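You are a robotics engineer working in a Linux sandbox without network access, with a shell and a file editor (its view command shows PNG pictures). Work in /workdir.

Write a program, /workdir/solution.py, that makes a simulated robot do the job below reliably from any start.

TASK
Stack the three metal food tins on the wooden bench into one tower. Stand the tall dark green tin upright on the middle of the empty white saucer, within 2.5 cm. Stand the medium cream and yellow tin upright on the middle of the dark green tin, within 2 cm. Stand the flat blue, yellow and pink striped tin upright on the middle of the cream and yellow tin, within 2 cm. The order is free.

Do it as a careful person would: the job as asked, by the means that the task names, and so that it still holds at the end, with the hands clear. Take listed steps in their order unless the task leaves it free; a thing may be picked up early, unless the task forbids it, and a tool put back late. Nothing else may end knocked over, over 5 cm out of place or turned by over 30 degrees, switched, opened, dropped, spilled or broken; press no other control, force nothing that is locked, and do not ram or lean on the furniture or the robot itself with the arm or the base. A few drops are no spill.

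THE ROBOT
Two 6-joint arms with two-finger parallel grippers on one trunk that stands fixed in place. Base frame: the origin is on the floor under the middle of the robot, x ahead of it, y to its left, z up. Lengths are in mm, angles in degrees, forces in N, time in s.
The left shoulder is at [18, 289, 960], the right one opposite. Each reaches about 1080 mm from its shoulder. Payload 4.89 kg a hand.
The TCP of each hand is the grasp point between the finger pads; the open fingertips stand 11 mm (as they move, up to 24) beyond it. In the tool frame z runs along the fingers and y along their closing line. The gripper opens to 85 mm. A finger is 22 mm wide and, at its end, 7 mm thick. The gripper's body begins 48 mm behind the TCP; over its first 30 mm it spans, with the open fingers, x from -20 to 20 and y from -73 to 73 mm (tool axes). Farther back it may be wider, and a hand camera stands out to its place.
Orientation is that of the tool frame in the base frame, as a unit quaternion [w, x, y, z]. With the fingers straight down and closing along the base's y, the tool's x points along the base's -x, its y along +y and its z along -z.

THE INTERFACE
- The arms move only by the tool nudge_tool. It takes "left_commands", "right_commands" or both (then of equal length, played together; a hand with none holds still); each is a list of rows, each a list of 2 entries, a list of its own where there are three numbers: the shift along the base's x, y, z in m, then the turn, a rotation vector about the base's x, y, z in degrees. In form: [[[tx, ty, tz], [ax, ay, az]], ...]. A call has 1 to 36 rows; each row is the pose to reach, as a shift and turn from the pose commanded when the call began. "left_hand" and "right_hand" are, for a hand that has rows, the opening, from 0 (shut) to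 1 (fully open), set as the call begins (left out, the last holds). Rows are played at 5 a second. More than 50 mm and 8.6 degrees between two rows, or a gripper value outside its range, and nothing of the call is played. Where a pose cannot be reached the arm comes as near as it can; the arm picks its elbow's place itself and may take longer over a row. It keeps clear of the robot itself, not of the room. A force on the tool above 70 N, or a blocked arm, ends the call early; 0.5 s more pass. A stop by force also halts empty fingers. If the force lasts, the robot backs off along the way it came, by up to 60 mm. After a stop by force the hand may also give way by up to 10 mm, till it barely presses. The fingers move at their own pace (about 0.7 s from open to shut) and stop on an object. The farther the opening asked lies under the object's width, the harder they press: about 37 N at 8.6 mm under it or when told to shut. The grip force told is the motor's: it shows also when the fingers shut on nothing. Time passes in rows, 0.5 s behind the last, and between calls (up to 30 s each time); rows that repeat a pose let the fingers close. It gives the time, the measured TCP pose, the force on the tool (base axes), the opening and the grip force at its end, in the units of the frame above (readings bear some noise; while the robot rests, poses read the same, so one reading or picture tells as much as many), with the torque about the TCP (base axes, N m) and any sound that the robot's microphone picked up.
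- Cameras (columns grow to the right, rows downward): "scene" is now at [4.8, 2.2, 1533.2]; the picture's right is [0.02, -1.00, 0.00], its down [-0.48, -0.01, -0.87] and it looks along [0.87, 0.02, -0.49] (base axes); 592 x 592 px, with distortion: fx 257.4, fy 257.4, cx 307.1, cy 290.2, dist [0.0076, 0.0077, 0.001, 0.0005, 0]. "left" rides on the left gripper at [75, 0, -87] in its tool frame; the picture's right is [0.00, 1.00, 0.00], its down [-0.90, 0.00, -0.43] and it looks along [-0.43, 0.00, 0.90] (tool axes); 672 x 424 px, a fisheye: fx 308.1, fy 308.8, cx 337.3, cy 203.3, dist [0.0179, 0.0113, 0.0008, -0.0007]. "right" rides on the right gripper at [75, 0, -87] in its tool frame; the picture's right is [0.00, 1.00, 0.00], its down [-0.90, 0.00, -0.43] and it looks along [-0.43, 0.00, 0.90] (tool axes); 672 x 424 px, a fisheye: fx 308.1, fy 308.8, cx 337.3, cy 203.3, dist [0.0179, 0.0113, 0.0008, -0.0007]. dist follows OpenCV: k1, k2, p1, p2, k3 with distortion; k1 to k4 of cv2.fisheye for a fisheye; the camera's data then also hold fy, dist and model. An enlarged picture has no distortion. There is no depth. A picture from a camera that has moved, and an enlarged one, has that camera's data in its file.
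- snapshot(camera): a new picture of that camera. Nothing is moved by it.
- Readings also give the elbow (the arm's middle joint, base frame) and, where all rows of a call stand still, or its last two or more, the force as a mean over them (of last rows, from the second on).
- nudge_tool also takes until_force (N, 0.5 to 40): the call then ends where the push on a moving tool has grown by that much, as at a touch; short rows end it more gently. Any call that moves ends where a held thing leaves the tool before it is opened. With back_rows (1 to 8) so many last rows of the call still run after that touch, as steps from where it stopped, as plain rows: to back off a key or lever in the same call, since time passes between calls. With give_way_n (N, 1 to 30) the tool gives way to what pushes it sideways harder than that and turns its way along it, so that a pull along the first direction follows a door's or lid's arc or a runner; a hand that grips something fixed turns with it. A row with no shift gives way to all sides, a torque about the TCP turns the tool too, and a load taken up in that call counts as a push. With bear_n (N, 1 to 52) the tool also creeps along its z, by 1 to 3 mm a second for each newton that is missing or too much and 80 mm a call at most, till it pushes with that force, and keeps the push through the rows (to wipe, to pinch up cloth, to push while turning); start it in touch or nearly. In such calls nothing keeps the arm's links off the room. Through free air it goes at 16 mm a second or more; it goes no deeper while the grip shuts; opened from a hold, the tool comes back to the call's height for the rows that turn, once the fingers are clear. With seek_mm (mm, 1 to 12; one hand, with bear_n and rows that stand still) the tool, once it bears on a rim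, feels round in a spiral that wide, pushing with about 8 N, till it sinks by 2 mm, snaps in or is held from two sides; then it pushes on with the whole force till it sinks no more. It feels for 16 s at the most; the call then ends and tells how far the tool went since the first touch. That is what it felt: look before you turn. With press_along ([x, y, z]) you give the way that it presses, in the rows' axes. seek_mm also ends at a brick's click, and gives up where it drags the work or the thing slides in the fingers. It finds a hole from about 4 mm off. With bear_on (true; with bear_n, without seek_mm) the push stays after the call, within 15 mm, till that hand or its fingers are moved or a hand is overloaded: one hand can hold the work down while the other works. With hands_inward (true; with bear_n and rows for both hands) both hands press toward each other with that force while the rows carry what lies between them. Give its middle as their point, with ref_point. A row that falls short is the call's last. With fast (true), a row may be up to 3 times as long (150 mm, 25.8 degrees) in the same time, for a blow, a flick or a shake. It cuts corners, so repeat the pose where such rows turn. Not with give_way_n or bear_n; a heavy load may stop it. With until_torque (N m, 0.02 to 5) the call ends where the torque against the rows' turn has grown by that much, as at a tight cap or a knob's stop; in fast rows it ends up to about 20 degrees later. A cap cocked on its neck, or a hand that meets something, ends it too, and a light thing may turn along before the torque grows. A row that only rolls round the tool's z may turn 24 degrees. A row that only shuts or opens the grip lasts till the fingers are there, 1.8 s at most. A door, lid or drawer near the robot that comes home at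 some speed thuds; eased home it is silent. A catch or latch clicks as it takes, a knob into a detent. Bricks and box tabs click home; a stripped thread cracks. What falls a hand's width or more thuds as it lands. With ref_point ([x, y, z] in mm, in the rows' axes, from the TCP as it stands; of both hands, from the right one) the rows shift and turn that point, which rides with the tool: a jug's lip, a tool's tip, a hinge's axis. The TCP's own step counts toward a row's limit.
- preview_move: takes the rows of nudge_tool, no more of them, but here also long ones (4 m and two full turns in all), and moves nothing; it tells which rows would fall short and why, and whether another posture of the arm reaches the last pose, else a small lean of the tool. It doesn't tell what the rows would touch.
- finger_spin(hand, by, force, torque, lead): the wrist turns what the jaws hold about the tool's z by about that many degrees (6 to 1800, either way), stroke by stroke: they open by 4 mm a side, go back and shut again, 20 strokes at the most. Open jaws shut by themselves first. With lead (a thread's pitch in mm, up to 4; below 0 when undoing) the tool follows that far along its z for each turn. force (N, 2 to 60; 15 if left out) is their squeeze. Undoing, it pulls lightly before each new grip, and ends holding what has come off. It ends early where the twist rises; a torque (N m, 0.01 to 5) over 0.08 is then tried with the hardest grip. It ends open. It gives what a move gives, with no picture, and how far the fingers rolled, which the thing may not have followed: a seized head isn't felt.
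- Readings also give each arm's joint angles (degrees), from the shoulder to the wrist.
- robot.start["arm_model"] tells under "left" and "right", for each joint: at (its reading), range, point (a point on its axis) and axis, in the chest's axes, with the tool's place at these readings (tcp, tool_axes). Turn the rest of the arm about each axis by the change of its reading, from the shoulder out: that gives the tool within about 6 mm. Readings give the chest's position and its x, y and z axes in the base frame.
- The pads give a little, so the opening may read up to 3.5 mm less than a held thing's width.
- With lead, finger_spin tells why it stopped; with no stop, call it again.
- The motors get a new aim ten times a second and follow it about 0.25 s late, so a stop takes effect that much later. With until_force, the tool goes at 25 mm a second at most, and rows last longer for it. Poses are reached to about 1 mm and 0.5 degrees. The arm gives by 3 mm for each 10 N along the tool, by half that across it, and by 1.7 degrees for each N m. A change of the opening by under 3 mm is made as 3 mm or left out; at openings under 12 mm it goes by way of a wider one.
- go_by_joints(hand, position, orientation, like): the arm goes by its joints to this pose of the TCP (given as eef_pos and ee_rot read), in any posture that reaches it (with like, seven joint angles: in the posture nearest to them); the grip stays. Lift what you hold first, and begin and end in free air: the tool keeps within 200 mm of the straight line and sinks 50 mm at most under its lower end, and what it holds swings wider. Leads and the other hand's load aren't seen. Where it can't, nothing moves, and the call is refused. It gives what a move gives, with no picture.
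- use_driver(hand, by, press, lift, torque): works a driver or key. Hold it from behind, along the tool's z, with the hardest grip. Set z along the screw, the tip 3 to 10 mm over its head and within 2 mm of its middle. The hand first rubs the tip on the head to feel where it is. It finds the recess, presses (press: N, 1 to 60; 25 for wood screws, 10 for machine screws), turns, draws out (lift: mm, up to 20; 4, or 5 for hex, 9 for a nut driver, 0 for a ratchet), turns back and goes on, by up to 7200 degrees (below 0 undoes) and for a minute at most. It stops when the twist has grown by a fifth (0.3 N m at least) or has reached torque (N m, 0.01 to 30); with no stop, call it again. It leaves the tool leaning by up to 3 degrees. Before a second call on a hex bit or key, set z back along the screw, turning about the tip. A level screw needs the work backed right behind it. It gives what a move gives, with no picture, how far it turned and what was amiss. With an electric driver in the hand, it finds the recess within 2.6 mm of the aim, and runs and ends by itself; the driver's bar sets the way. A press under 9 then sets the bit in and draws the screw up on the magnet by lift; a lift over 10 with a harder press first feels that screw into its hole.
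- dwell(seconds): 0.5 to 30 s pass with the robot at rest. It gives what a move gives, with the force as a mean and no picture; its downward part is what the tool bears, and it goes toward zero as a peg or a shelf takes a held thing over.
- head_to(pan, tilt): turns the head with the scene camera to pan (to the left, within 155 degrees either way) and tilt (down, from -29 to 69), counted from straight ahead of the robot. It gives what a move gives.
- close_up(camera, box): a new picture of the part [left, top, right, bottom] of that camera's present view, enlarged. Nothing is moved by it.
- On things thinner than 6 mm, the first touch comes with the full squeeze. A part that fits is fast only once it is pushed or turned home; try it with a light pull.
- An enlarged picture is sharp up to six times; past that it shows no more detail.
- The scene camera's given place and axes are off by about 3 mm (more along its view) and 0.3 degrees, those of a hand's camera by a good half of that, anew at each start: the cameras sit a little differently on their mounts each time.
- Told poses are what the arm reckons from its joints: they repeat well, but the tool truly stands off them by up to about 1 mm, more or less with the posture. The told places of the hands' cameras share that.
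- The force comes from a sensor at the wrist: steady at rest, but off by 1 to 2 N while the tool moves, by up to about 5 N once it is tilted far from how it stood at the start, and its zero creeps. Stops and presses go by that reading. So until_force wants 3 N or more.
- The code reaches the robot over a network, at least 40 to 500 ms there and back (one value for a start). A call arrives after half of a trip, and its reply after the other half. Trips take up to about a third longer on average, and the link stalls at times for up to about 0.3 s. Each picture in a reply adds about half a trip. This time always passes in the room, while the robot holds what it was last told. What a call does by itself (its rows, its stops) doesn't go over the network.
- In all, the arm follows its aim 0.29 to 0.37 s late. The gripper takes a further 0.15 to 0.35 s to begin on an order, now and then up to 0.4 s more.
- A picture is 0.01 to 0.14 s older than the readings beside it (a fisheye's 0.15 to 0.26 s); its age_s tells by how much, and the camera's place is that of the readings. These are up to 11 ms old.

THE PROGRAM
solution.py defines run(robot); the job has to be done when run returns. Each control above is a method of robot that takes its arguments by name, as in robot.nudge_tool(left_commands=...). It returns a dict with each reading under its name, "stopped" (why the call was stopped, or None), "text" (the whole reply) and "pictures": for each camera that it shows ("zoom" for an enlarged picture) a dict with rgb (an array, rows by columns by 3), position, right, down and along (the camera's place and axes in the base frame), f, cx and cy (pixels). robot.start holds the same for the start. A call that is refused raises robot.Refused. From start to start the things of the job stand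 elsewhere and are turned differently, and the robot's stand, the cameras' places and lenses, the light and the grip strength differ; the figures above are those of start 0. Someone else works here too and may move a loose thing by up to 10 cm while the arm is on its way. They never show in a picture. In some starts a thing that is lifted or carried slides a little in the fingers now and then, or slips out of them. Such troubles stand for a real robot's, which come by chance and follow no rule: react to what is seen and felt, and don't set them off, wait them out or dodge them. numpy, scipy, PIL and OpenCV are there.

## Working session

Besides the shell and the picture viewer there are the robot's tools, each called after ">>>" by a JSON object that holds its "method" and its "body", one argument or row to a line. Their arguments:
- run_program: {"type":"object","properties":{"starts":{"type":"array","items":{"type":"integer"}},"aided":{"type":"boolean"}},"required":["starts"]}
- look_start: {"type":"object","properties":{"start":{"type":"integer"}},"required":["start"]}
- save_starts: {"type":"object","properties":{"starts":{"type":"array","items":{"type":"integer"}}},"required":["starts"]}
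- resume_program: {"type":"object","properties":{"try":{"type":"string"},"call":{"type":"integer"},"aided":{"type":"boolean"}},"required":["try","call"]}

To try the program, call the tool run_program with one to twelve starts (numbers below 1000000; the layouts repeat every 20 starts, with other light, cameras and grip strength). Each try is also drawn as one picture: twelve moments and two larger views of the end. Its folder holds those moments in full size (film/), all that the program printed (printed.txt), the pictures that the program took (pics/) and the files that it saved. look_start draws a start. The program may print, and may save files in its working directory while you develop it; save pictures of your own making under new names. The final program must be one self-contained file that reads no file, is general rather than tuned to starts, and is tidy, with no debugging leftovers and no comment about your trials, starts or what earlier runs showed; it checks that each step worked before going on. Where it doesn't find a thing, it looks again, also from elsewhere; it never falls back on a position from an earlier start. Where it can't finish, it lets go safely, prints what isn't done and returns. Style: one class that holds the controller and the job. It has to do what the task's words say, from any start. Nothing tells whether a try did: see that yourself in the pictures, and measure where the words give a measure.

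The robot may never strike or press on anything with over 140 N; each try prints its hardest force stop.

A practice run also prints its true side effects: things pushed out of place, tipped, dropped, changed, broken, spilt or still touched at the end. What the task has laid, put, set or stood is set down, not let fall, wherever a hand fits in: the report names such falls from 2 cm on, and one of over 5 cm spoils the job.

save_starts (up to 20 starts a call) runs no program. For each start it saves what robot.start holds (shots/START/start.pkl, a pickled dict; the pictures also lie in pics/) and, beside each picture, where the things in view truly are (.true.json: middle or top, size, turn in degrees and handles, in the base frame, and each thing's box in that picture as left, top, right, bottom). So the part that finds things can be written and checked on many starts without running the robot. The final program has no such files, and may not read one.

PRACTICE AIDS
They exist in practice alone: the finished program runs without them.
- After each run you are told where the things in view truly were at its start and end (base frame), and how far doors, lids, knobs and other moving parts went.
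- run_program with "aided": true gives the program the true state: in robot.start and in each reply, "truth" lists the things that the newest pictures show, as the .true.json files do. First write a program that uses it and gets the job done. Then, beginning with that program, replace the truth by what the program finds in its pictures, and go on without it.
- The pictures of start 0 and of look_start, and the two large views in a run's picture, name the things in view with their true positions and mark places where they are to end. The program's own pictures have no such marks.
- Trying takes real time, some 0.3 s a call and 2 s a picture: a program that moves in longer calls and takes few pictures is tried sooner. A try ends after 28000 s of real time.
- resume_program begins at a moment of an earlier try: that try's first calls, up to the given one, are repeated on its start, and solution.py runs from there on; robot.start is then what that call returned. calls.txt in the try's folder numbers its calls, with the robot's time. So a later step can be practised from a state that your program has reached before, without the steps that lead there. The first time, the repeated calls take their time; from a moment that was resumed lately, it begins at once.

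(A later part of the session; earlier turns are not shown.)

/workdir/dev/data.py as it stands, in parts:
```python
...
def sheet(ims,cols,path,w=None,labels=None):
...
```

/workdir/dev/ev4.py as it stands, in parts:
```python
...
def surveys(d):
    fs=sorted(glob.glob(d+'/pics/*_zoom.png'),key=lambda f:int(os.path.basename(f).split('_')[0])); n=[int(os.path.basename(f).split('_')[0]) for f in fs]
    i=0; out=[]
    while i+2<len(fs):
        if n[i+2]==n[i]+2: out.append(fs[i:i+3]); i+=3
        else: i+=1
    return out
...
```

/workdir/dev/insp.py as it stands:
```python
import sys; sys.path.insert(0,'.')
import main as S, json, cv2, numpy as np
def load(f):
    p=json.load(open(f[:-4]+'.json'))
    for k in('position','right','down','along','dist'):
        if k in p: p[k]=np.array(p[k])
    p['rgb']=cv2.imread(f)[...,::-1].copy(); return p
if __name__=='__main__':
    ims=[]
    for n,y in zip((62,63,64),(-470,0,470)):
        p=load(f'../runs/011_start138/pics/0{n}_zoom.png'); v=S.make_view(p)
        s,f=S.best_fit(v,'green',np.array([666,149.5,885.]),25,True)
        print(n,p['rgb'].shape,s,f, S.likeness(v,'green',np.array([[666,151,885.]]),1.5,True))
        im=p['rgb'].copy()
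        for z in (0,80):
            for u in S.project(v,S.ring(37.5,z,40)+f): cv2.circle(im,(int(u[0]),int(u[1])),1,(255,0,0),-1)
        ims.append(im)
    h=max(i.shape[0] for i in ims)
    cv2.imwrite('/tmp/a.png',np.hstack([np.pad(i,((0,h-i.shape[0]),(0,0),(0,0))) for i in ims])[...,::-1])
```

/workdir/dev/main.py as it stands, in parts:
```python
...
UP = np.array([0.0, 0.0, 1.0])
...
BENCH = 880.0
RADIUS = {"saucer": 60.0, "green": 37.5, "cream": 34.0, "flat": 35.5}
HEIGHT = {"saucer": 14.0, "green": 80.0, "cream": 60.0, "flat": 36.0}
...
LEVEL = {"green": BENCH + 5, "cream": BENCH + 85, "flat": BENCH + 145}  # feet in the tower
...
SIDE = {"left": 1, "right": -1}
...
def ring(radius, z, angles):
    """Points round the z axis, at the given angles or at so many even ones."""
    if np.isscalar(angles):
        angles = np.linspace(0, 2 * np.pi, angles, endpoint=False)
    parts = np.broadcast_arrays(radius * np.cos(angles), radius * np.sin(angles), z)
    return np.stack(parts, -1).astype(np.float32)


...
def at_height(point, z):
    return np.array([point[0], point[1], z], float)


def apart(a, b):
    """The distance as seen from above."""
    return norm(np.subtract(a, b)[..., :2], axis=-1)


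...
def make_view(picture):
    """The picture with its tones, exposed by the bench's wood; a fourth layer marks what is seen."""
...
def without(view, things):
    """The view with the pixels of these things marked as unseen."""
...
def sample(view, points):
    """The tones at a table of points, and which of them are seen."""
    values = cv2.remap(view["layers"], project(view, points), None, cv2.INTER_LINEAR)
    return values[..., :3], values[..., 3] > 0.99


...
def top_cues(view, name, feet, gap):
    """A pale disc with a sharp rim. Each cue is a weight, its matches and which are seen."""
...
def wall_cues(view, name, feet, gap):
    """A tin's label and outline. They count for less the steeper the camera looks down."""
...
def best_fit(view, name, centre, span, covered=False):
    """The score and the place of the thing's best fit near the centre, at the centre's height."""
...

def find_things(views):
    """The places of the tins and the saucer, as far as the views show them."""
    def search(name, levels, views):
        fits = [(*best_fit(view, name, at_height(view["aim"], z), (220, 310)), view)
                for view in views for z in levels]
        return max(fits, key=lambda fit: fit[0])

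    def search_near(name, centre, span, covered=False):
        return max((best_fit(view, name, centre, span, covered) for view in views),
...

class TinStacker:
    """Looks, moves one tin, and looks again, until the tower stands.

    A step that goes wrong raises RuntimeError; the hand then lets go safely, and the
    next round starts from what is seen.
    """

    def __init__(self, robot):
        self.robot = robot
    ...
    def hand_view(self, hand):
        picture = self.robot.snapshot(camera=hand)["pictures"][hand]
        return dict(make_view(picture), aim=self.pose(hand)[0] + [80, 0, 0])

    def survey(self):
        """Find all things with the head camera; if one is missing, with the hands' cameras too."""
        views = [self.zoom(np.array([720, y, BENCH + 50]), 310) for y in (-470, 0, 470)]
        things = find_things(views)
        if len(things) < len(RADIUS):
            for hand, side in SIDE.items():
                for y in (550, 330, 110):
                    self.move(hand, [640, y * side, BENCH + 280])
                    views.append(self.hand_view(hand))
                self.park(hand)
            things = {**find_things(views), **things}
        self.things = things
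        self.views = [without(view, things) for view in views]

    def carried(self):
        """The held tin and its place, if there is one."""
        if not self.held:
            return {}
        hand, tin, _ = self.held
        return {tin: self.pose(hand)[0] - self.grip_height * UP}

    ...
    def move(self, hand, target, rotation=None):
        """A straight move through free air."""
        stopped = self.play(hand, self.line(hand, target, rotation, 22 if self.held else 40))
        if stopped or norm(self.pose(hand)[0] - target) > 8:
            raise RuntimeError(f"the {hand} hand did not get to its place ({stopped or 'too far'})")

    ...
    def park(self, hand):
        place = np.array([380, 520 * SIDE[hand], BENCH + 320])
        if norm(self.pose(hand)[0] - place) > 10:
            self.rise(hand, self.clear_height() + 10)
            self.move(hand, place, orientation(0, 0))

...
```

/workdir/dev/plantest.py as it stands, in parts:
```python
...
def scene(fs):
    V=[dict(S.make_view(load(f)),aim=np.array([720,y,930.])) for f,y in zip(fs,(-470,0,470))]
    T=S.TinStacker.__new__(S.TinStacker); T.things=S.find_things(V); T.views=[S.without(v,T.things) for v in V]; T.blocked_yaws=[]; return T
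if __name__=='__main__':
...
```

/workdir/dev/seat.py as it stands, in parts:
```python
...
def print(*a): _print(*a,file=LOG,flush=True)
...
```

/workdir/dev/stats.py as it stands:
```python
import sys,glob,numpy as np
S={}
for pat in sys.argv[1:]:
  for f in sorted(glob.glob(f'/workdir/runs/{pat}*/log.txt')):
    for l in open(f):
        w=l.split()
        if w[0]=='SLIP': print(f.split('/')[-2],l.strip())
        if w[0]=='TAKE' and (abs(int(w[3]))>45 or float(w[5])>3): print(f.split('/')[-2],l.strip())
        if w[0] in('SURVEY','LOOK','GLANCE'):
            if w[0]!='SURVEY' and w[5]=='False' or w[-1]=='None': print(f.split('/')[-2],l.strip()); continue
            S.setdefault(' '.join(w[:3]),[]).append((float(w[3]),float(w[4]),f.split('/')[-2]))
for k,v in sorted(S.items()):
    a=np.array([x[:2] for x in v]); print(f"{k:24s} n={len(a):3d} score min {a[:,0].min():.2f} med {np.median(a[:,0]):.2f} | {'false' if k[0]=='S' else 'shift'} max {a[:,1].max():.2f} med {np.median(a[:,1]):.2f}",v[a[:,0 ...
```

View /tmp/a.jpg

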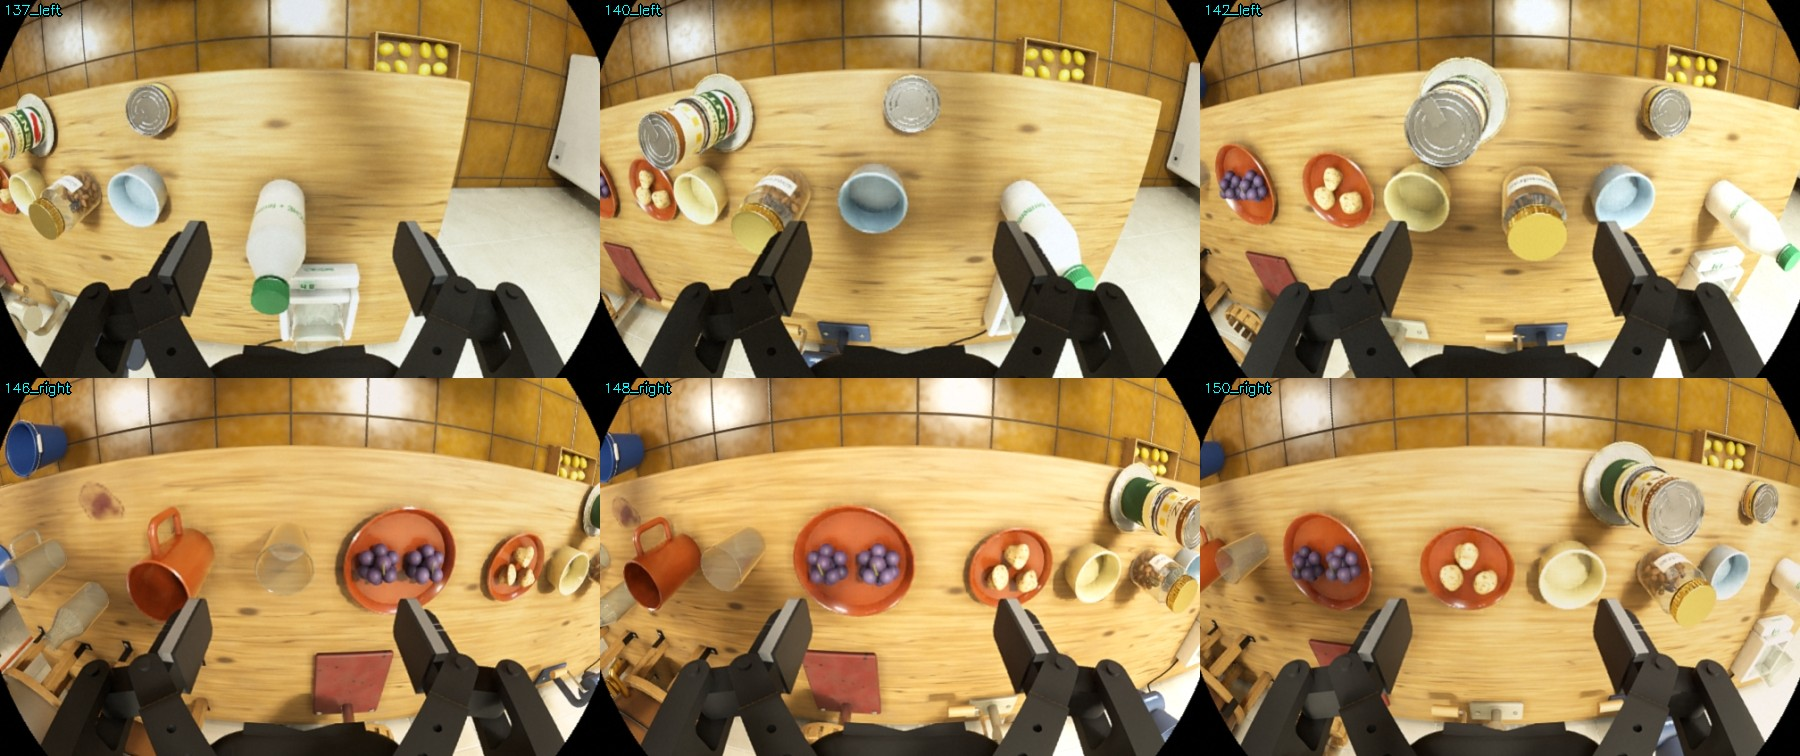

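```bash
cd /workdir/dev; python3 - <<'E'
s=open('main.py').read()
old=s[s.index("def find_things(views):"):s.index("class TinStacker:")]
new='''def find_things(views, known):
    """The places of the tins and the saucer: the known ones, and what else the views show."""
    things = dict(known)

    def search(name, levels):
        rest = [without(view, things) for view in views]
        fits = [(*best_fit(view, name, at_height(view["aim"], z), (220, 310)), view)
                for view in rest for z in levels]
        return max(fits, key=lambda fit: fit[0])

    def search_near(name, above, span, covered):
        fits = [best_fit(view, name, at_height(above, LEVEL[name]), span, covered) for view in views]
        return max(fits, key=lambda fit: fit[0])

    fits = {tin: search(tin, [BENCH] if tin == "green" else [BENCH, LEVEL[tin]])
            for tin in SUPPORT if tin not in known}
    for tin, (score, foot, view) in sorted(fits.items(), key=lambda item: -item[1][0]):
        lid = foot + HEIGHT[tin] * UP + ring(0.5 * RADIUS[tin], 0, 12)[None]
        unclaimed = sample(without(view, things), lid)[1].mean() > 0.4
        if score > 0.5 and unclaimed:
            things[tin] = foot

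    for upper in ("flat", "cream"):
        lower = SUPPORT[upper]
        if upper in things and things[upper][2] > BENCH and lower not in known:
            # A covered tin shows only its label, so it counts as displaced on plain evidence only.
            centred, displaced = (search_near(lower, things[upper], span, True) for span in (0, 25))
            score, things[lower] = displaced if displaced[0] > centred[0] + 0.04 else centred
            if score < 0.4:
                del things[lower]

    if "saucer" not in known:
        score, foot, _ = search("saucer", [BENCH])
        if score > 0.65:
            things["saucer"] = foot
    if {"green", "saucer"} <= things.keys():
        if things["green"][2] == BENCH and apart(things["green"], things["saucer"]) < 35:
            things["green"] = search_near("green", things["green"], 10, False)[1]
    return things


'''
s=s.replace(old,new)
old=s[s.index("        things = find_things(views)\n"):s.index("    def carried(self):")]
new='''        self.things = find_things(views, {})
        if len(self.things) < len(RADIUS):
            for hand, side in SIDE.items():
                for y in (550, 330, 110):
                    self.move(hand, [640, y * side, BENCH + 280])
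                    views.append(self.hand_view(hand))
                self.park(hand)
            self.things = find_things(views, self.things)
        self.views = [without(view, self.things) for view in views]

'''
s=s.replace(old,new)
open('main.py','w').write(s)
E
sed -i 's/S.find_things(V)/S.find_things(V,{})/' ev4.py plantest.py
cat > sw2.py <<'E'
import main as S, numpy as np, glob, os, json
from insp import load
from ev4 import surveys
for st in (149,150,156):
    d=f'../runs/014_start{st}'
    fs=sorted(glob.glob(d+'/pics/*.png'),key=lambda f:int(os.path.basename(f).split('_')[0]))
    kinds=[os.path.basename(f)[4:-4] for f in fs]
    i=next(i for i in range(len(fs)) if kinds[i:i+9]==['zoom']*3+['left']*3+['right']*3)
    Z=[dict(S.make_view(load(f)),aim=np.array([720,y,930.])) for f,y in zip(fs[i:i+3],(-470,0,470))]
    V=[dict(S.make_view(load(f)),aim=np.array([720,y,1160.])) for f,y in zip(fs[i+3:i+9],(550,330,110,-550,-330,-110))]
    T=S.find_things(Z,{}); print(st,{k:v.tolist() for k,v in T.items()})
    for k in T:
        F=S.find_things(V,{a:b for a,b in T.items() if a!=k}); print('   hide',k,F.get(k))
E
python3 sw2.py
```

```text
149 {'cream': [709.5, 131.5, 965.0], 'flat': [681.5, 433.0, 880.0], 'green': [710.5, 135.0, 885.0], 'saucer': [707.0, 133.0, 880.0]}
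   hide cream [717.5 131.  965. ]
   hide flat [687.  432.5 880. ]
   hide green [717.  129.5 885. ]
   hide saucer [718.5 135.  880. ]
150 {'cream': [713.0, 190.0, 965.0], 'flat': [667.5, 539.0, 880.0], 'green': [713.0, 189.0, 885.0], 'saucer': [711.5, 188.0, 880.0]}
   hide cream None
   hide flat [675.  550.5 880. ]
   hide green [722.5 194.5 885. ]
   hide saucer [720.5 197.5 880. ]
156 {'cream': [625.5, 59.5, 965.0], 'flat': [624.0, 343.0, 880.0], 'green': [624.5, 59.0, 885.0], 'saucer': [620.5, 59.0, 880.0]}
   hide cream [694. 302. 965.]
   hide flat [619.  342.5 880. ]
   hide green [622.  67. 885.]
   hide saucer [620.  61. 880.]
```

```bash
cd /workdir/dev; python3 - <<'E'
s=open('main.py').read()
a='''    fits = {tin: search(tin, [BENCH] if tin == "green" else [BENCH, LEVEL[tin]])
            for tin in SUPPORT if tin not in known}
'''
b='''    fits = {tin: search(tin, [BENCH] if tin == "green" or support in known else [BENCH, LEVEL[tin]])
            for tin, support in SUPPORT.items() if tin not in known}
'''
assert a in s; open('main.py','w').write(s.replace(a,b))
E
cp main.py v3_solution.py; cat main.py logsuffix.py > ../solution.py
```

```text
(no output)
```

>>> {"method": "run_program", "body": {
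  "starts": [157,158,159,160,161,162,163,164,165,166,167,168]
}}

```text
start 157: the program ran to its end; ended at 347 s after 175 calls; force stops 0; side effects: none; picture: runs/015_start157/film.png
truly, at the start (base frame, mm): tin of red peppers middle [666.0, -402.0, 920.0], turned -74.0 degrees; saucer middle [684.0, 47.0, 888.0], turned -70.0 degrees; tin of sweetcorn middle [675.0, -171.0, 910.0], turned -11.0 degrees; tin of tuna middle [680.0, 223.0, 898.0], turned -167.0 degrees; lid of the almonds jar middle [850.0, 113.0, 994.0], turned -90.0 degrees; jar of almonds middle [850.0, 113.0, 939.0], turned -90.0 degrees; almond dish middle [850.0, 253.0, 903.0], turned -180.0 degrees; crumb dish middle [850.0, -47.0, 903.0], turned -180.0 degrees
truly, at the end (base frame, mm): tin of red peppers middle [684.0, 46.0, 925.0], turned -59.0 degrees; saucer middle [684.0, 46.0, 888.0], turned -70.0 degrees; tin of sweetcorn middle [684.0, 45.0, 995.0], turned -11.0 degrees; tin of tuna middle [684.0, 43.0, 1043.0], turned -171.0 degrees
truly, parts that move: grape press ram slides from 0 (shut) to 62 (open) mm: -0 at the start, -0 to -0 on the way, -0 at the end; bread grater crank turns from 0 (shut) to 360 (open) degrees: 0 at the start, 0 to 0 on the way, 0 at the end; almond mill crank turns from 0 (shut) to 360 (open) degrees: 0 at the start, 0 to 0 on the way, 0 at the end; yoghurt maker start button slides from 0 (shut) to 3 (open) mm: -0 at the start, -0 to -0 on the way, -0 at the end
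Trying again: the striped tin is no longer where it was.
The green tin stands on the saucer, 3 mm off its middle.
The cream tin stands on the green tin, 2 mm off its middle.
The striped tin stands on the cream tin, 2 mm off its middle.

start 158: the program ran to its end; ended at 126 s after 71 calls; force stops 0; side effects: none; picture: runs/015_start158/film.png
truly, at the start (base frame, mm): tin of red peppers middle [632.0, -274.0, 920.0], turned -161.0 degrees; saucer middle [666.0, 151.0, 888.0], turned -16.0 degrees; tin of sweetcorn middle [628.0, -54.0, 910.0], turned 34.0 degrees; tin of tuna middle [620.0, 290.0, 898.0], turned -18.0 degrees; lid of the almonds jar middle [800.0, 247.0, 994.0], turned -90.0 degrees; bunch of grapes middle [790.0, -340.0, 907.0], turned 180.0 degrees; small glass middle [760.0, -473.0, 925.0], turned -180.0 degrees; bunch of grapes middle [790.0, -265.0, 907.0], turned 180.0 degrees; jar of almonds middle [800.0, 247.0, 939.0], turned -90.0 degrees; grape dish middle [790.0, -303.0, 891.0], turned 180.0 degrees; crumb dish middle [800.0, 87.0, 903.0], turned -180.0 degrees; almond dish middle [800.0, 387.0, 903.0], turned -180.0 degrees; dry crust middle [771.0, -63.0, 898.0], turned -180.0 degrees; dry crust middle [810.0, -86.0, 897.0], turned -179.0 degrees; dry crust middle [816.0, -37.0, 898.0], turned -180.0 degrees; clay wine jug middle [709.0, -670.0, 940.0], turned -180.0 degrees
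truly, at the end (base frame, mm): tin of red peppers middle [665.0, 151.0, 925.0], turned -131.0 degrees; saucer middle [665.0, 151.0, 888.0], turned -16.0 degrees; tin of sweetcorn middle [665.0, 149.0, 995.0], turned 33.0 degrees; tin of tuna middle [666.0, 151.0, 1043.0], turned -18.0 degrees; bottle of cultured milk cap middle [770.0, 570.0, 1073.0], turned -90.0 degrees
truly, parts that move: grape press ram slides from 0 (shut) to 62 (open) mm: -0 at the start, -0 to -0 on the way, -0 at the end; bread grater crank turns from 0 (shut) to 360 (open) degrees: 0 at the start, 0 to 0 on the way, 0 at the end; almond mill crank turns from 0 (shut) to 360 (open) degrees: 0 at the start, 0 to 0 on the way, 0 at the end; yoghurt maker start button slides from 0 (shut) to 3 (open) mm: -0 at the start, -0 to -0 on the way, -0 at the end
The green tin stands on the saucer, 4 mm off its middle.
The cream tin stands on the green tin, 2 mm off its middle.
The striped tin stands on the cream tin, 3 mm off its middle.

start 159: the program ran to its end; ended at 159 s after 81 calls; force stops 0; side effects: none; picture: runs/015_start159/film.png
truly, at the start (base frame, mm): tin of red peppers middle [664.0, -168.0, 920.0], turned -170.0 degrees; saucer middle [639.0, 101.0, 888.0], turned 117.0 degrees; tin of sweetcorn middle [614.0, -45.0, 910.0], turned -136.0 degrees; tin of tuna middle [640.0, 341.0, 898.0], turned 97.0 degrees; lid of the almonds jar middle [800.0, 186.0, 994.0], turned -90.0 degrees; dry crust middle [771.0, -124.0, 898.0], turned -180.0 degrees; jar of almonds middle [800.0, 186.0, 939.0], turned -90.0 degrees; dry crust middle [810.0, -148.0, 897.0], turned -179.0 degrees; crust dish middle [800.0, -124.0, 889.0], turned 180.0 degrees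; bunch of grapes middle [790.0, -327.0, 907.0], turned 180.0 degrees; dry crust middle [816.0, -98.0, 898.0], turned -180.0 degrees; grape dish middle [790.0, -364.0, 891.0], turned 180.0 degrees; bunch of grapes middle [790.0, -402.0, 907.0], turned 180.0 degrees; almond dish middle [800.0, 326.0, 903.0], turned 180.0 degrees; crumb dish middle [800.0, 26.0, 903.0], turned 180.0 degrees; bottle of cultured milk cap middle [770.0, 520.0, 1073.0], turned -90.0 degrees
truly, at the end (base frame, mm): tin of red peppers middle [636.0, 100.0, 925.0], turned -171.0 degrees; saucer middle [636.0, 99.0, 888.0], turned 109.0 degrees; tin of sweetcorn middle [636.0, 98.0, 995.0], turned -136.0 degrees; tin of tuna middle [636.0, 99.0, 1043.0], turned 98.0 degrees; bottle of cultured milk cap middle [770.0, 520.0, 1073.0], turned -90.0 degrees
truly, parts that move: bread grater crank turns from 0 (shut) to 360 (open) degrees: 0 at the start, 0 to 0 on the way, 0 at the end; grape press ram slides from 0 (shut) to 62 (open) mm: -0 at the start, -0 to -0 on the way, -0 at the end; almond mill crank turns from 0 (shut) to 360 (open) degrees: 0 at the start, 0 to 0 on the way, 0 at the end; yoghurt maker start button slides from 0 (shut) to 3 (open) mm: -0 at the start, -0 to -0 on the way, -0 at the end
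Trying again: the green tin is no longer where it was.
The green tin stands on the saucer, 4 mm off its middle.
The cream tin stands on the green tin, 2 mm off its middle.
The striped tin stands on the cream tin, 3 mm off its middle.

start 160: the program ran to its end; ended at 149 s after 80 calls; force stops 0; side effects: none; picture: runs/015_start160/film.png
truly, at the start (base frame, mm): tin of red peppers middle [675.0, -260.0, 920.0], turned -161.0 degrees; saucer middle [739.0, 19.0, 888.0], turned 106.0 degrees; tin of sweetcorn middle [722.0, -115.0, 910.0], turned -104.0 degrees; tin of tuna middle [735.0, 285.0, 898.0], turned -63.0 degrees; lid of the almonds jar middle [880.0, 150.0, 994.0], turned -90.0 degrees; jar of almonds middle [880.0, 150.0, 939.0], turned -90.0 degrees; crumb dish middle [880.0, -10.0, 903.0], turned 180.0 degrees; almond dish middle [880.0, 290.0, 903.0], turned 180.0 degrees
truly, at the end (base frame, mm): tin of red peppers middle [738.0, 20.0, 925.0], turned -161.0 degrees; saucer middle [738.0, 20.0, 888.0], turned 100.0 degrees; tin of sweetcorn middle [740.0, 22.0, 995.0], turned -100.0 degrees; tin of tuna middle [741.0, 22.0, 1043.0], turned -63.0 degrees
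truly, parts that move: bread grater crank turns from 0 (shut) to 360 (open) degrees: 0 at the start, 0 to 0 on the way, 0 at the end; almond mill crank turns from 0 (shut) to 360 (open) degrees: 0 at the start, 0 to 0 on the way, 0 at the end; yoghurt maker start button slides from 0 (shut) to 3 (open) mm: -0 at the start, -0 to -0 on the way, -0 at the end
Trying again: the cream tin is no longer where it was.
The green tin stands on the saucer, 4 mm off its middle.
The cream tin stands on the green tin, 3 mm off its middle.
The striped tin stands on the cream tin, 1 mm off its middle.

start 161: the program ran to its end; ended at 150 s after 71 calls; force stops 0; side effects: none; picture: runs/015_start161/film.png
truly, at the start (base frame, mm): tin of red peppers middle [620.0, -249.0, 920.0], turned 83.0 degrees; saucer middle [630.0, 20.0, 888.0], turned 180.0 degrees; tin of sweetcorn middle [626.0, -148.0, 910.0], turned -157.0 degrees; tin of tuna middle [667.0, 370.0, 898.0], turned -108.0 degrees; bunch of grapes middle [750.0, -413.0, 907.0], turned 180.0 degrees; dry crust middle [731.0, -210.0, 898.0], turned -180.0 degrees; grape dish middle [750.0, -450.0, 891.0], turned 180.0 degrees; bunch of grapes middle [750.0, -488.0, 907.0], turned 180.0 degrees; dry crust middle [770.0, -234.0, 897.0], turned -179.0 degrees; crust dish middle [760.0, -210.0, 889.0], turned 180.0 degrees; dry crust middle [776.0, -184.0, 898.0], turned -180.0 degrees; lid of the almonds jar middle [760.0, 100.0, 994.0], turned -90.0 degrees; small glass middle [720.0, -620.0, 925.0], turned 180.0 degrees; jar of almonds middle [760.0, 100.0, 939.0], turned -90.0 degrees; crumb dish middle [760.0, -60.0, 903.0], turned 180.0 degrees
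truly, at the end (base frame, mm): tin of red peppers middle [630.0, 19.0, 925.0], turned 83.0 degrees; saucer middle [630.0, 19.0, 888.0], turned -180.0 degrees; tin of sweetcorn middle [630.0, 17.0, 995.0], turned -156.0 degrees; tin of tuna middle [630.0, 16.0, 1043.0], turned -108.0 degrees; bottle of cultured milk cap middle [770.0, 470.0, 1073.0], turned -90.0 degrees
truly, parts that move: bread grater crank turns from 0 (shut) to 360 (open) degrees: 0 at the start, 0 to 0 on the way, 0 at the end; almond mill crank turns from 0 (shut) to 360 (open) degrees: 0 at the start, 0 to 0 on the way, 0 at the end; yoghurt maker start button slides from 0 (shut) to 3 (open) mm: -0 at the start, -0 to -0 on the way, -0 at the end
The green tin stands on the saucer, 4 mm off its middle.
The cream tin stands on the green tin, 3 mm off its middle.
The striped tin stands on the cream tin, 2 mm off its middle.

start 162: the program ran to its end; ended at 147 s after 86 calls; force stops 0; side effects: none; picture: runs/015_start162/film.png
truly, at the start (base frame, mm): tin of red peppers middle [623.0, -297.0, 920.0], turned -158.0 degrees; saucer middle [634.0, -27.0, 888.0], turned 90.0 degrees; tin of sweetcorn middle [613.0, -153.0, 910.0], turned 47.0 degrees; tin of tuna middle [609.0, 249.0, 898.0], turned 3.0 degrees; lid of the almonds jar middle [800.0, 65.0, 994.0], turned -90.0 degrees; jar of almonds middle [800.0, 65.0, 939.0], turned -90.0 degrees; dry crust middle [771.0, -245.0, 898.0], turned -180.0 degrees
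truly, at the end (base frame, mm): tin of red peppers middle [633.0, -28.0, 925.0], turned -153.0 degrees; saucer middle [633.0, -28.0, 888.0], turned 88.0 degrees; tin of sweetcorn middle [633.0, -30.0, 995.0], turned 95.0 degrees; tin of tuna middle [632.0, -30.0, 1043.0], turned 3.0 degrees; bottle of cultured milk cap middle [770.0, 470.0, 1073.0], turned -90.0 degrees
truly, parts that move: bread grater crank turns from 0 (shut) to 360 (open) degrees: 0 at the start, 0 to 0 on the way, 0 at the end; almond mill crank turns from 0 (shut) to 360 (open) degrees: 0 at the start, 0 to 0 on the way, 0 at the end; yoghurt maker start button slides from 0 (shut) to 3 (open) mm: -0 at the start, -0 to -0 on the way, -0 at the end
Trying again: the green tin slipped out of the fingers.
The green tin stands on the saucer, 4 mm off its middle.
The cream tin stands on the green tin, 2 mm off its middle.
The striped tin stands on the cream tin, 0 mm off its middle.

start 163: the program ran to its end; ended at 132 s after 71 calls; force stops 0; side effects: none; picture: runs/015_start163/film.png
truly, at the start (base frame, mm): tin of red peppers middle [632.0, -261.0, 920.0], turned -48.0 degrees; saucer middle [670.0, 160.0, 888.0], turned 180.0 degrees; tin of sweetcorn middle [654.0, 41.0, 910.0], turned 52.0 degrees; tin of tuna middle [631.0, 377.0, 898.0], turned -92.0 degrees; bunch of grapes middle [790.0, -273.0, 907.0], turned 180.0 degrees; bunch of grapes middle [790.0, -348.0, 907.0], turned 180.0 degrees; grape dish middle [790.0, -310.0, 891.0], turned 180.0 degrees; small glass middle [760.0, -480.0, 925.0], turned 180.0 degrees; lid of the almonds jar middle [800.0, 240.0, 994.0], turned -90.0 degrees; dry crust middle [771.0, -70.0, 898.0], turned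 -180.0 degrees; dry crust middle [810.0, -94.0, 897.0], turned -179.0 degrees; jar of almonds middle [800.0, 240.0, 939.0], turned -90.0 degrees; crust dish middle [800.0, -70.0, 889.0], turned 180.0 degrees; dry crust middle [816.0, -44.0, 898.0], turned -180.0 degrees; bottle of cultured milk cap middle [770.0, 520.0, 1073.0], turned -90.0 degrees; almond dish middle [800.0, 380.0, 903.0], turned 180.0 degrees
truly, at the end (base frame, mm): tin of red peppers middle [668.0, 158.0, 925.0], turned -16.0 degrees; saucer middle [668.0, 158.0, 888.0], turned 171.0 degrees; tin of sweetcorn middle [669.0, 158.0, 995.0], turned 7.0 degrees; tin of tuna middle [668.0, 159.0, 1043.0], turned -92.0 degrees; bottle of cultured milk cap middle [770.0, 520.0, 1073.0], turned -90.0 degrees
truly, parts that move: grape press ram slides from 0 (shut) to 62 (open) mm: -0 at the start, -0 to -0 on the way, -0 at the end; bread grater crank turns from 0 (shut) to 360 (open) degrees: 0 at the start, 0 to 0 on the way, 0 at the end; almond mill crank turns from 0 (shut) to 360 (open) degrees: 0 at the start, 0 to 0 on the way, 0 at the end; yoghurt maker start button slides from 0 (shut) to 3 (open) mm: -0 at the start, -0 to -0 on the way, -0 at the end
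The green tin stands on the saucer, 5 mm off its middle.
The cream tin stands on the green tin, 1 mm off its middle.
The striped tin stands on the cream tin, 4 mm off its middle.

start 164: the program ran to its end; ended at 150 s after 71 calls; force stops 0; side effects: none; picture: runs/015_start164/film.png
truly, at the start (base frame, mm): tin of red peppers middle [670.0, -346.0, 920.0], turned -61.0 degrees; saucer middle [665.0, 36.0, 888.0], turned 26.0 degrees; tin of sweetcorn middle [621.0, -103.0, 910.0], turned -175.0 degrees; tin of tuna middle [656.0, 183.0, 898.0], turned -131.0 degrees; lid of the almonds jar middle [834.0, 100.0, 994.0], turned -90.0 degrees
truly, at the end (base frame, mm): tin of red peppers middle [665.0, 34.0, 925.0], turned -63.0 degrees; saucer middle [665.0, 34.0, 888.0], turned 16.0 degrees; tin of sweetcorn middle [665.0, 32.0, 995.0], turned -174.0 degrees; tin of tuna middle [666.0, 31.0, 1043.0], turned -135.0 degrees; bottle of cultured milk cap middle [770.0, 470.0, 1073.0], turned -90.0 degrees
truly, parts that move: bread grater crank turns from 0 (shut) to 360 (open) degrees: 0 at the start, 0 to 0 on the way, 0 at the end; grape press ram slides from 0 (shut) to 62 (open) mm: -0 at the start, -0 to -0 on the way, -0 at the end; almond mill crank turns from 0 (shut) to 360 (open) degrees: 0 at the start, 0 to 0 on the way, 0 at the end; yoghurt maker start button slides from 0 (shut) to 3 (open) mm: -0 at the start, -0 to -0 on the way, -0 at the end
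The green tin stands on the saucer, 1 mm off its middle.
The cream tin stands on the green tin, 3 mm off its middle.
The striped tin stands on the cream tin, 3 mm off its middle.

start 165: the program ran to its end; ended at 182 s after 103 calls; force stops 0; side effects: none; picture: runs/015_start165/film.png
truly, at the start (base frame, mm): tin of red peppers middle [660.0, -136.0, 920.0], turned 180.0 degrees; saucer middle [670.0, 184.0, 888.0], turned -180.0 degrees; tin of sweetcorn middle [614.0, -18.0, 910.0], turned -68.0 degrees; tin of tuna middle [618.0, 568.0, 898.0], turned 0.0 degrees; bottle of cultured milk cap middle [770.0, 520.0, 1073.0], turned -90.0 degrees; lid of the almonds jar middle [800.0, 264.0, 994.0], turned -90.0 degrees; bunch of grapes middle [790.0, -248.0, 907.0], turned 180.0 degrees; bottle of cultured milk middle [770.0, 520.0, 979.0], turned -90.0 degrees; dry crust middle [771.0, -46.0, 898.0], turned -180.0 degrees; grape dish middle [790.0, -286.0, 891.0], turned 180.0 degrees; jar of almonds middle [800.0, 264.0, 939.0], turned -90.0 degrees; bunch of grapes middle [790.0, -323.0, 907.0], turned 180.0 degrees; dry crust middle [810.0, -69.0, 897.0], turned -179.0 degrees; crust dish middle [800.0, -46.0, 889.0], turned 180.0 degrees; almond dish middle [800.0, 404.0, 903.0], turned -180.0 degrees; dry crust middle [816.0, -20.0, 898.0], turned -180.0 degrees
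truly, at the end (base frame, mm): tin of red peppers middle [666.0, 182.0, 925.0], turned -180.0 degrees; saucer middle [666.0, 182.0, 888.0], turned 173.0 degrees; tin of sweetcorn middle [665.0, 184.0, 995.0], turned -63.0 degrees; tin of tuna middle [664.0, 185.0, 1043.0], turned -10.0 degrees; bottle of cultured milk cap middle [770.0, 520.0, 1073.0], turned -90.0 degrees
truly, parts that move: bread grater crank turns from 0 (shut) to 360 (open) degrees: 0 at the start, 0 to 0 on the way, 0 at the end; almond mill crank turns from 0 (shut) to 360 (open) degrees: 0 at the start, 0 to 0 on the way, 0 at the end; yoghurt maker start button slides from 0 (shut) to 3 (open) mm: -0 at the start, -0 to -0 on the way, -0 at the end
Trying again: the cream tin slipped out of the fingers.
Trying again: the striped tin slipped out of the fingers.
The green tin stands on the saucer, 4 mm off its middle.
The cream tin stands on the green tin, 2 mm off its middle.
The striped tin stands on the cream tin, 1 mm off its middle.

start 166: the program ran to its end; ended at 150 s after 87 calls; force stops 0; side effects: none; picture: runs/015_start166/film.png
truly, at the start (base frame, mm): tin of red peppers middle [632.0, -263.0, 920.0], turned 76.0 degrees; saucer middle [641.0, 55.0, 888.0], turned 64.0 degrees; tin of sweetcorn middle [616.0, -122.0, 910.0], turned -177.0 degrees; tin of tuna middle [637.0, 255.0, 898.0], turned -30.0 degrees; lid of the almonds jar middle [800.0, 119.0, 994.0], turned -90.0 degrees; jar of almonds middle [800.0, 119.0, 939.0], turned -90.0 degrees; almond dish middle [800.0, 259.0, 903.0], turned 180.0 degrees; bottle of cultured milk cap middle [770.0, 520.0, 1073.0], turned -90.0 degrees; dry crust middle [771.0, -191.0, 898.0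], turned -180.0 degrees; crumb dish middle [800.0, -41.0, 903.0], turned 180.0 degrees
truly, at the end (base frame, mm): tin of red peppers middle [640.0, 54.0, 925.0], turned 81.0 degrees; saucer middle [641.0, 54.0, 888.0], turned 71.0 degrees; tin of sweetcorn middle [642.0, 52.0, 995.0], turned -177.0 degrees; tin of tuna middle [641.0, 52.0, 1043.0], turned -26.0 degrees; bottle of cultured milk cap middle [770.0, 520.0, 1073.0], turned -90.0 degrees
truly, parts that move: bread grater crank turns from 0 (shut) to 360 (open) degrees: 0 at the start, 0 to 0 on the way, 0 at the end; almond mill crank turns from 0 (shut) to 360 (open) degrees: 0 at the start, 0 to 0 on the way, 0 at the end; yoghurt maker start button slides from 0 (shut) to 3 (open) mm: -0 at the start, -0 to -0 on the way, -0 at the end
Trying again: the striped tin slipped out of the fingers.
The green tin stands on the saucer, 3 mm off its middle.
The cream tin stands on the green tin, 2 mm off its middle.
The striped tin stands on the cream tin, 0 mm off its middle.

start 167: the program ran to its end; ended at 283 s after 141 calls; force stops 0; side effects: none; picture: runs/015_start167/film.png
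truly, at the start (base frame, mm): tin of red peppers middle [646.0, -258.0, 920.0], turned -85.0 degrees; saucer middle [666.0, 124.0, 888.0], turned 94.0 degrees; tin of sweetcorn middle [634.0, -7.0, 910.0], turned -132.0 degrees; tin of tuna middle [623.0, 316.0, 898.0], turned 90.0 degrees; lid of the almonds jar middle [800.0, 266.0, 994.0], turned -90.0 degrees; jar of almonds middle [800.0, 266.0, 939.0], turned -90.0 degrees; crumb dish middle [800.0, 106.0, 903.0], turned 180.0 degrees; bunch of grapes middle [790.0, -247.0, 907.0], turned 180.0 degrees; bunch of grapes middle [790.0, -322.0, 907.0], turned 180.0 degrees; grape dish middle [790.0, -284.0, 891.0], turned 180.0 degrees; dry crust middle [771.0, -44.0, 898.0], turned -180.0 degrees; small glass middle [760.0, -454.0, 925.0], turned 180.0 degrees
truly, at the end (base frame, mm): tin of red peppers middle [666.0, 124.0, 925.0], turned -81.0 degrees; saucer middle [666.0, 124.0, 888.0], turned 88.0 degrees; tin of sweetcorn middle [666.0, 123.0, 995.0], turned 171.0 degrees; tin of tuna middle [666.0, 123.0, 1043.0], turned 89.0 degrees; bottle of cultured milk cap middle [770.0, 570.0, 1073.0], turned -90.0 degrees
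truly, parts that move: bread grater crank turns from 0 (shut) to 360 (open) degrees: 0 at the start, 0 to 0 on the way, 0 at the end; grape press ram slides from 0 (shut) to 62 (open) mm: -0 at the start, -0 to -0 on the way, -0 at the end; almond mill crank turns from 0 (shut) to 360 (open) degrees: 0 at the start, 0 to 0 on the way, 0 at the end; yoghurt maker start button slides from 0 (shut) to 3 (open) mm: -0 at the start, -0 to -0 on the way, -0 at the end
Trying again: the green tin is no longer where it was.
Trying again: the cream tin slipped out of the fingers.
Trying again: the cream tin slipped out of the fingers.
Trying again: the cream tin slipped out of the fingers.
Trying again: the striped tin slipped out of the fingers.
The green tin stands on the saucer, 1 mm off its middle.
The cream tin stands on the green tin, 2 mm off its middle.
The striped tin stands on the cream tin, 2 mm off its middle.

start 168: the program ran to its end; ended at 126 s after 71 calls; force stops 0; side effects: none; picture: runs/015_start168/film.png
truly, at the start (base frame, mm): tin of red peppers middle [643.0, -273.0, 920.0], turned 115.0 degrees; saucer middle [670.0, -37.0, 888.0], turned -180.0 degrees; tin of sweetcorn middle [649.0, -158.0, 910.0], turned 124.0 degrees; tin of tuna middle [641.0, 137.0, 898.0], turned -33.0 degrees; bunch of grapes middle [790.0, -469.0, 907.0], turned 180.0 degrees; bunch of grapes middle [790.0, -544.0, 907.0], turned 180.0 degrees; grape dish middle [790.0, -507.0, 891.0], turned 180.0 degrees; lid of the almonds jar middle [800.0, 43.0, 994.0], turned -90.0 degrees; dry crust middle [771.0, -267.0, 898.0], turned -180.0 degrees; small glass middle [760.0, -677.0, 925.0], turned -180.0 degrees; dry crust middle [810.0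, -290.0, 897.0], turned -179.0 degrees; jar of almonds middle [800.0, 43.0, 939.0], turned -90.0 degrees; crust dish middle [800.0, -267.0, 889.0], turned 180.0 degrees; dry crust middle [816.0, -241.0, 898.0], turned -180.0 degrees; clay wine jug middle [709.0, -770.0, 940.0], turned -180.0 degrees; almond dish middle [800.0, 183.0, 903.0], turned -180.0 degrees
truly, at the end (base frame, mm): tin of red peppers middle [669.0, -38.0, 925.0], turned 116.0 degrees; saucer middle [669.0, -38.0, 888.0], turned 177.0 degrees; tin of sweetcorn middle [670.0, -38.0, 995.0], turned 95.0 degrees; tin of tuna middle [670.0, -40.0, 1043.0], turned -30.0 degrees; bottle of cultured milk cap middle [770.0, 470.0, 1073.0], turned -90.0 degrees
truly, parts that move: bread grater crank turns from 0 (shut) to 360 (open) degrees: 0 at the start, 0 to 0 on the way, 0 at the end; almond mill crank turns from 0 (shut) to 360 (open) degrees: 0 at the start, 0 to 0 on the way, 0 at the end
The green tin stands on the saucer, 4 mm off its middle.
The cream tin stands on the green tin, 1 mm off its middle.
The striped tin stands on the cream tin, 2 mm off its middle.
```

```bash
cd /workdir; grep -E "TAKE|SET|SLIP|SURVEY" runs/015_start157/log.txt; python3 dev/stats.py 015; grep -c bear_n runs/015*/log.txt
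```

```text
SURVEY saucer open 0.84 0.52 [684.5, 46.5, 880.0]
SURVEY green open 0.65 0.31 [668.0, -405.5, 880.0]
SURVEY cream open 0.68 0.53 [677.5, -172.0, 880.0]
SURVEY flat open 0.54 0.45 [682.5, 224.0, 880.0]
TAKE right green -15 0 1.1
SET green [683.0, 46.5, 885.0]
SURVEY saucer open 0.00 0.64 None
SURVEY green open 0.00 0.49 None
SURVEY cream open 0.66 0.48 [677.5, -172.0, 880.0]
SURVEY flat open 0.52 0.45 [682.5, 224.0, 880.0]
SURVEY saucer open 0.00 0.64 None
SURVEY green open 0.00 0.50 None
SURVEY cream open 0.66 0.47 [677.5, -172.0, 880.0]
SURVEY flat open 0.52 0.45 [682.5, 224.0, 880.0]
SURVEY saucer open 0.80 0.52 [682.4, 45.60000000000002, 880.0]
SURVEY green open 0.54 0.37 [684.9, 42.60000000000002, 885.0]
SURVEY cream open 0.66 0.47 [677.5, -172.0, 880.0]
SURVEY flat open 0.52 0.45 [682.5, 224.0, 880.0]
TAKE right cream 0 0 0.3
SET cream [683.4, 45.10000000000002, 965.0]
SURVEY saucer open 0.80 0.51 [683.0, 45.5, 880.0]
SURVEY green covered 0.43 0.31 [685.0, 46.5, 885.0]
SURVEY cream open 0.57 0.40 [686.5, 45.5, 965.0]
SURVEY flat open 0.52 0.45 [682.5, 224.0, 880.0]
TAKE left flat 0 0 0.3
SURVEY saucer open 0.80 0.52 [683.0, 45.5, 880.0]
SURVEY green covered 0.43 0.31 [685.0, 46.5, 885.0]
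SURVEY cream open 0.57 0.40 [686.5, 45.5, 965.0]
SURVEY flat open 0.60 0.44 [769.5, 195.5, 880.0]
TAKE left flat 0 0 0.9
SET flat [684.5, 44.0, 1025.0]
SURVEY saucer open 0.80 0.51 [682.2, 46.3, 880.0]
SURVEY green covered 0.43 0.31 [685.0, 47.0, 885.0]
SURVEY cream covered 0.54 0.36 [686.5, 45.5, 965.0]
SURVEY flat open 0.56 0.45 [687.5, 44.0, 1025.0]
015_start157 SURVEY saucer open 0.00 0.64 None
015_start157 SURVEY green open 0.00 0.49 None
015_start157 SURVEY saucer open 0.00 0.64 None
015_start157 SURVEY green open 0.00 0.50 None
015_start157 GLANCE green x 0.53 4.0 False
015_start157 GLANCE green x 0.53 4.0 False
015_start157 LOOK flat tol12 0.12 21.9 False
015_start159 LOOK green tol12 0.24 27.7 False
015_start160 LOOK cream tol12 0.22 34.8 False
015_start161 TAKE right green 0 0 4.6
015_start162 SLIP green [0.0, 0.0, 105.0]
015_start165 SLIP cream [-0.0, -0.0, 123.0]
015_start165 SLIP flat [0.0, -0.0, 109.0]
015_start166 SLIP flat [-0.0, 0.0, 102.0]
015_start167 LOOK green tol12 0.21 33.5 False
015_start167 SLIP cream [-0.0, -0.0, 122.0]
015_start167 SLIP cream [-0.0, 0.0, 124.0]
015_start167 TAKE left cream 45 0 3.6
015_start167 SLIP cream [0.0, -0.0, 123.0]
015_start167 TAKE left cream 45 0 3.8
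015_start167 SLIP flat [-0.0, -0.0, 83.0]
015_start168 TAKE right cream 30 0 4.1
GLANCE cream x           n= 12 score min 0.60 med 0.74 | shift max 0.70 med 0.50 015_start157
GLANCE green x           n= 11 score min 0.64 med 0.68 | shift max 1.10 med 0.70 015_start167
GLANCE saucer x          n= 12 score min 0.80 med 0.90 | shift max 1.00 med 0.50 015_start157
LOOK cream beside        n= 12 score min 0.68 med 0.75 | shift max 10.60 med 4.10 015_start158
LOOK cream grip          n= 16 score min 0.61 med 0.75 | shift max 4.00 med 0.70 015_start164
LOOK cream tol12         n= 32 score min 0.72 med 0.78 | shift max 1.10 med 0.50 015_start164
LOOK cream tol30         n= 17 score min 0.69 med 0.77 | shift max 9.90 med 3.50 015_start161
LOOK flat grip           n= 15 score min 0.59 med 0.74 | shift max 7.00 med 1.40 015_start157
LOOK flat tol12          n= 30 score min 0.68 med 0.78 | shift max 1.80 med 0.50 015_start157
LOOK flat tol30          n= 16 score min 0.64 med 0.71 | shift max 7.60 med 5.85 015_start158
LOOK green beside        n= 13 score min 0.55 med 0.62 | shift max 9.70 med 4.00 015_start161
LOOK green grip          n= 13 score min 0.52 med 0.64 | shift max 4.50 med 2.10 015_start164
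LOOK green tol12         n= 26 score min 0.67 med 0.76 | shift max 1.40 med 0.50 015_start160
LOOK green tol30         n= 15 score min 0.67 med 0.71 | shift max 12.00 med 5.00 015_start160
LOOK saucer beside       n= 12 score min 0.75 med 0.81 | shift max 10.10 med 5.40 015_start164
SURVEY cream covered     n= 12 score min 0.54 med 0.69 | false max 0.48 med 0.42 015_start157
SURVEY cream open        n= 50 score min 0.57 med 0.74 | false max 0.55 med 0.51 015_start157
SURVEY flat open         n= 62 score min 0.52 med 0.66 | false max 0.47 med 0.40 015_start157
SURVEY green covered     n= 28 score min 0.43 med 0.56 | false max 0.37 med 0.33 015_start157
SURVEY green open        n= 32 score min 0.54 med 0.69 | false max 0.37 med 0.34 015_start157
SURVEY saucer open       n= 60 score min 0.79 med 0.83 | false max 0.55 med 0.54 015_start163
runs/015_start157/log.txt:1
runs/015_start158/log.txt:1
runs/015_start159/log.txt:2
runs/015_start160/log.txt:1
runs/015_start161/log.txt:1
runs/015_start162/log.txt:1
runs/015_start163/log.txt:1
runs/015_start164/log.txt:1
runs/015_start165/log.txt:2
runs/015_start166/log.txt:1
runs/015_start167/log.txt:1
runs/015_start168/log.txt:1
```

```bash
cd /workdir/dev; python3 - <<'E'
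import main as S, numpy as np
from insp import load
from ev4 import surveys
from data import sheet
ims=[]
for d,k in(('015_start157',1),('011_start137',2),('010_start127',1)):
    f=surveys('../runs/'+d)[k][1]; p=load(f); v=S.make_view(p); ims.append(p['rgb'][150:450,100:500])
    for name,z in(('green',885),('cream',880),('flat',880)):
        s,ft=S.best_fit(v,name,np.array([720,0,z],float),(220,310)); F=np.float32(ft)[None,None]
        cues=S.top_cues(v,name,F,1.5)+S.wall_cues(v,name,F,1.5)
        print(d,name,'%.2f'%s,ft,[(round(float(w),2),round(float((m*sn).mean()),2)) for w,m,sn in cues],'wood',v['wood'].round(2),'lid',np.median(S.sample(v,F+S.ring(20,S.HEIGHT[name],24))[0][0],0).round(2))
sheet(ims,3,'/tmp/a.jpg',w=600)
E
```

```text
015_start157 green 0.49 [686.   46.5 885. ] [(1.0, 0.57), (1.0, 0.61), (1.0, 0.74), (2.0, 0.4), (1.0, 0.48)] wood [8.24 2.55 2.72] lid [8.58 1.21 1.09]
015_start157 cream 0.66 [ 677.5 -172.   880. ] [(1.0, 0.92), (1.0, 0.81), (1.0, 0.86), (2.0, 0.54), (1.0, 0.69)] wood [8.24 2.55 2.72] lid [8.87 0.73 0.42]
015_start157 flat 0.52 [682.5 224.  880. ] [(1.0, 0.59), (1.0, 0.48), (1.0, 0.77), (2.0, 0.46), (1.0, 0.59)] wood [8.24 2.55 2.72] lid [8.57 1.22 1.09]
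011_start137 green 0.51 [682.  45. 885.] [(1.0, 0.61), (1.0, 0.37), (1.0, 0.47), (2.0, 0.74), (1.0, 0.44)] wood [8.24 1.38 2.11] lid [8.76 0.34 0.98]
011_start137 cream 0.50 [792.  52. 880.] [(1.0, 1.0), (1.0, 0.23), (1.0, 0.36), (2.0, 0.67), (1.0, 0.59)] wood [8.24 1.38 2.11] lid [ 8.63 -0.05  0.48]
011_start137 flat 0.65 [683.  221.5 880. ] [(1.0, 1.0), (1.0, 0.78), (1.0, 0.71), (2.0, 0.63), (1.0, 0.52)] wood [8.24 1.38 2.11] lid [ 8.63 -0.06  0.49]
010_start127 green 0.57 [666.5 122.5 885. ] [(1.0, 0.96), (1.0, 0.66), (1.0, 0.59), (2.0, 0.63), (1.0, 0.35)] wood [8.24 1.81 2.34] lid [8.55 0.55 0.65]
010_start127 cream 0.73 [635.   -7.5 880. ] [(1.0, 0.95), (1.0, 0.95), (1.0, 0.79), (1.91, 0.77), (0.95, 0.53)] wood [8.24 1.81 2.34] lid [8.4  0.58 0.64]
010_start127 flat 0.40 [662.  -8. 880.] [(1.0, 0.95), (1.0, 0.93), (1.0, 0.78), (1.99, 0.11), (0.99, 0.59)] wood [8.24 1.81 2.34] lid [8.4  0.6  0.65]
```

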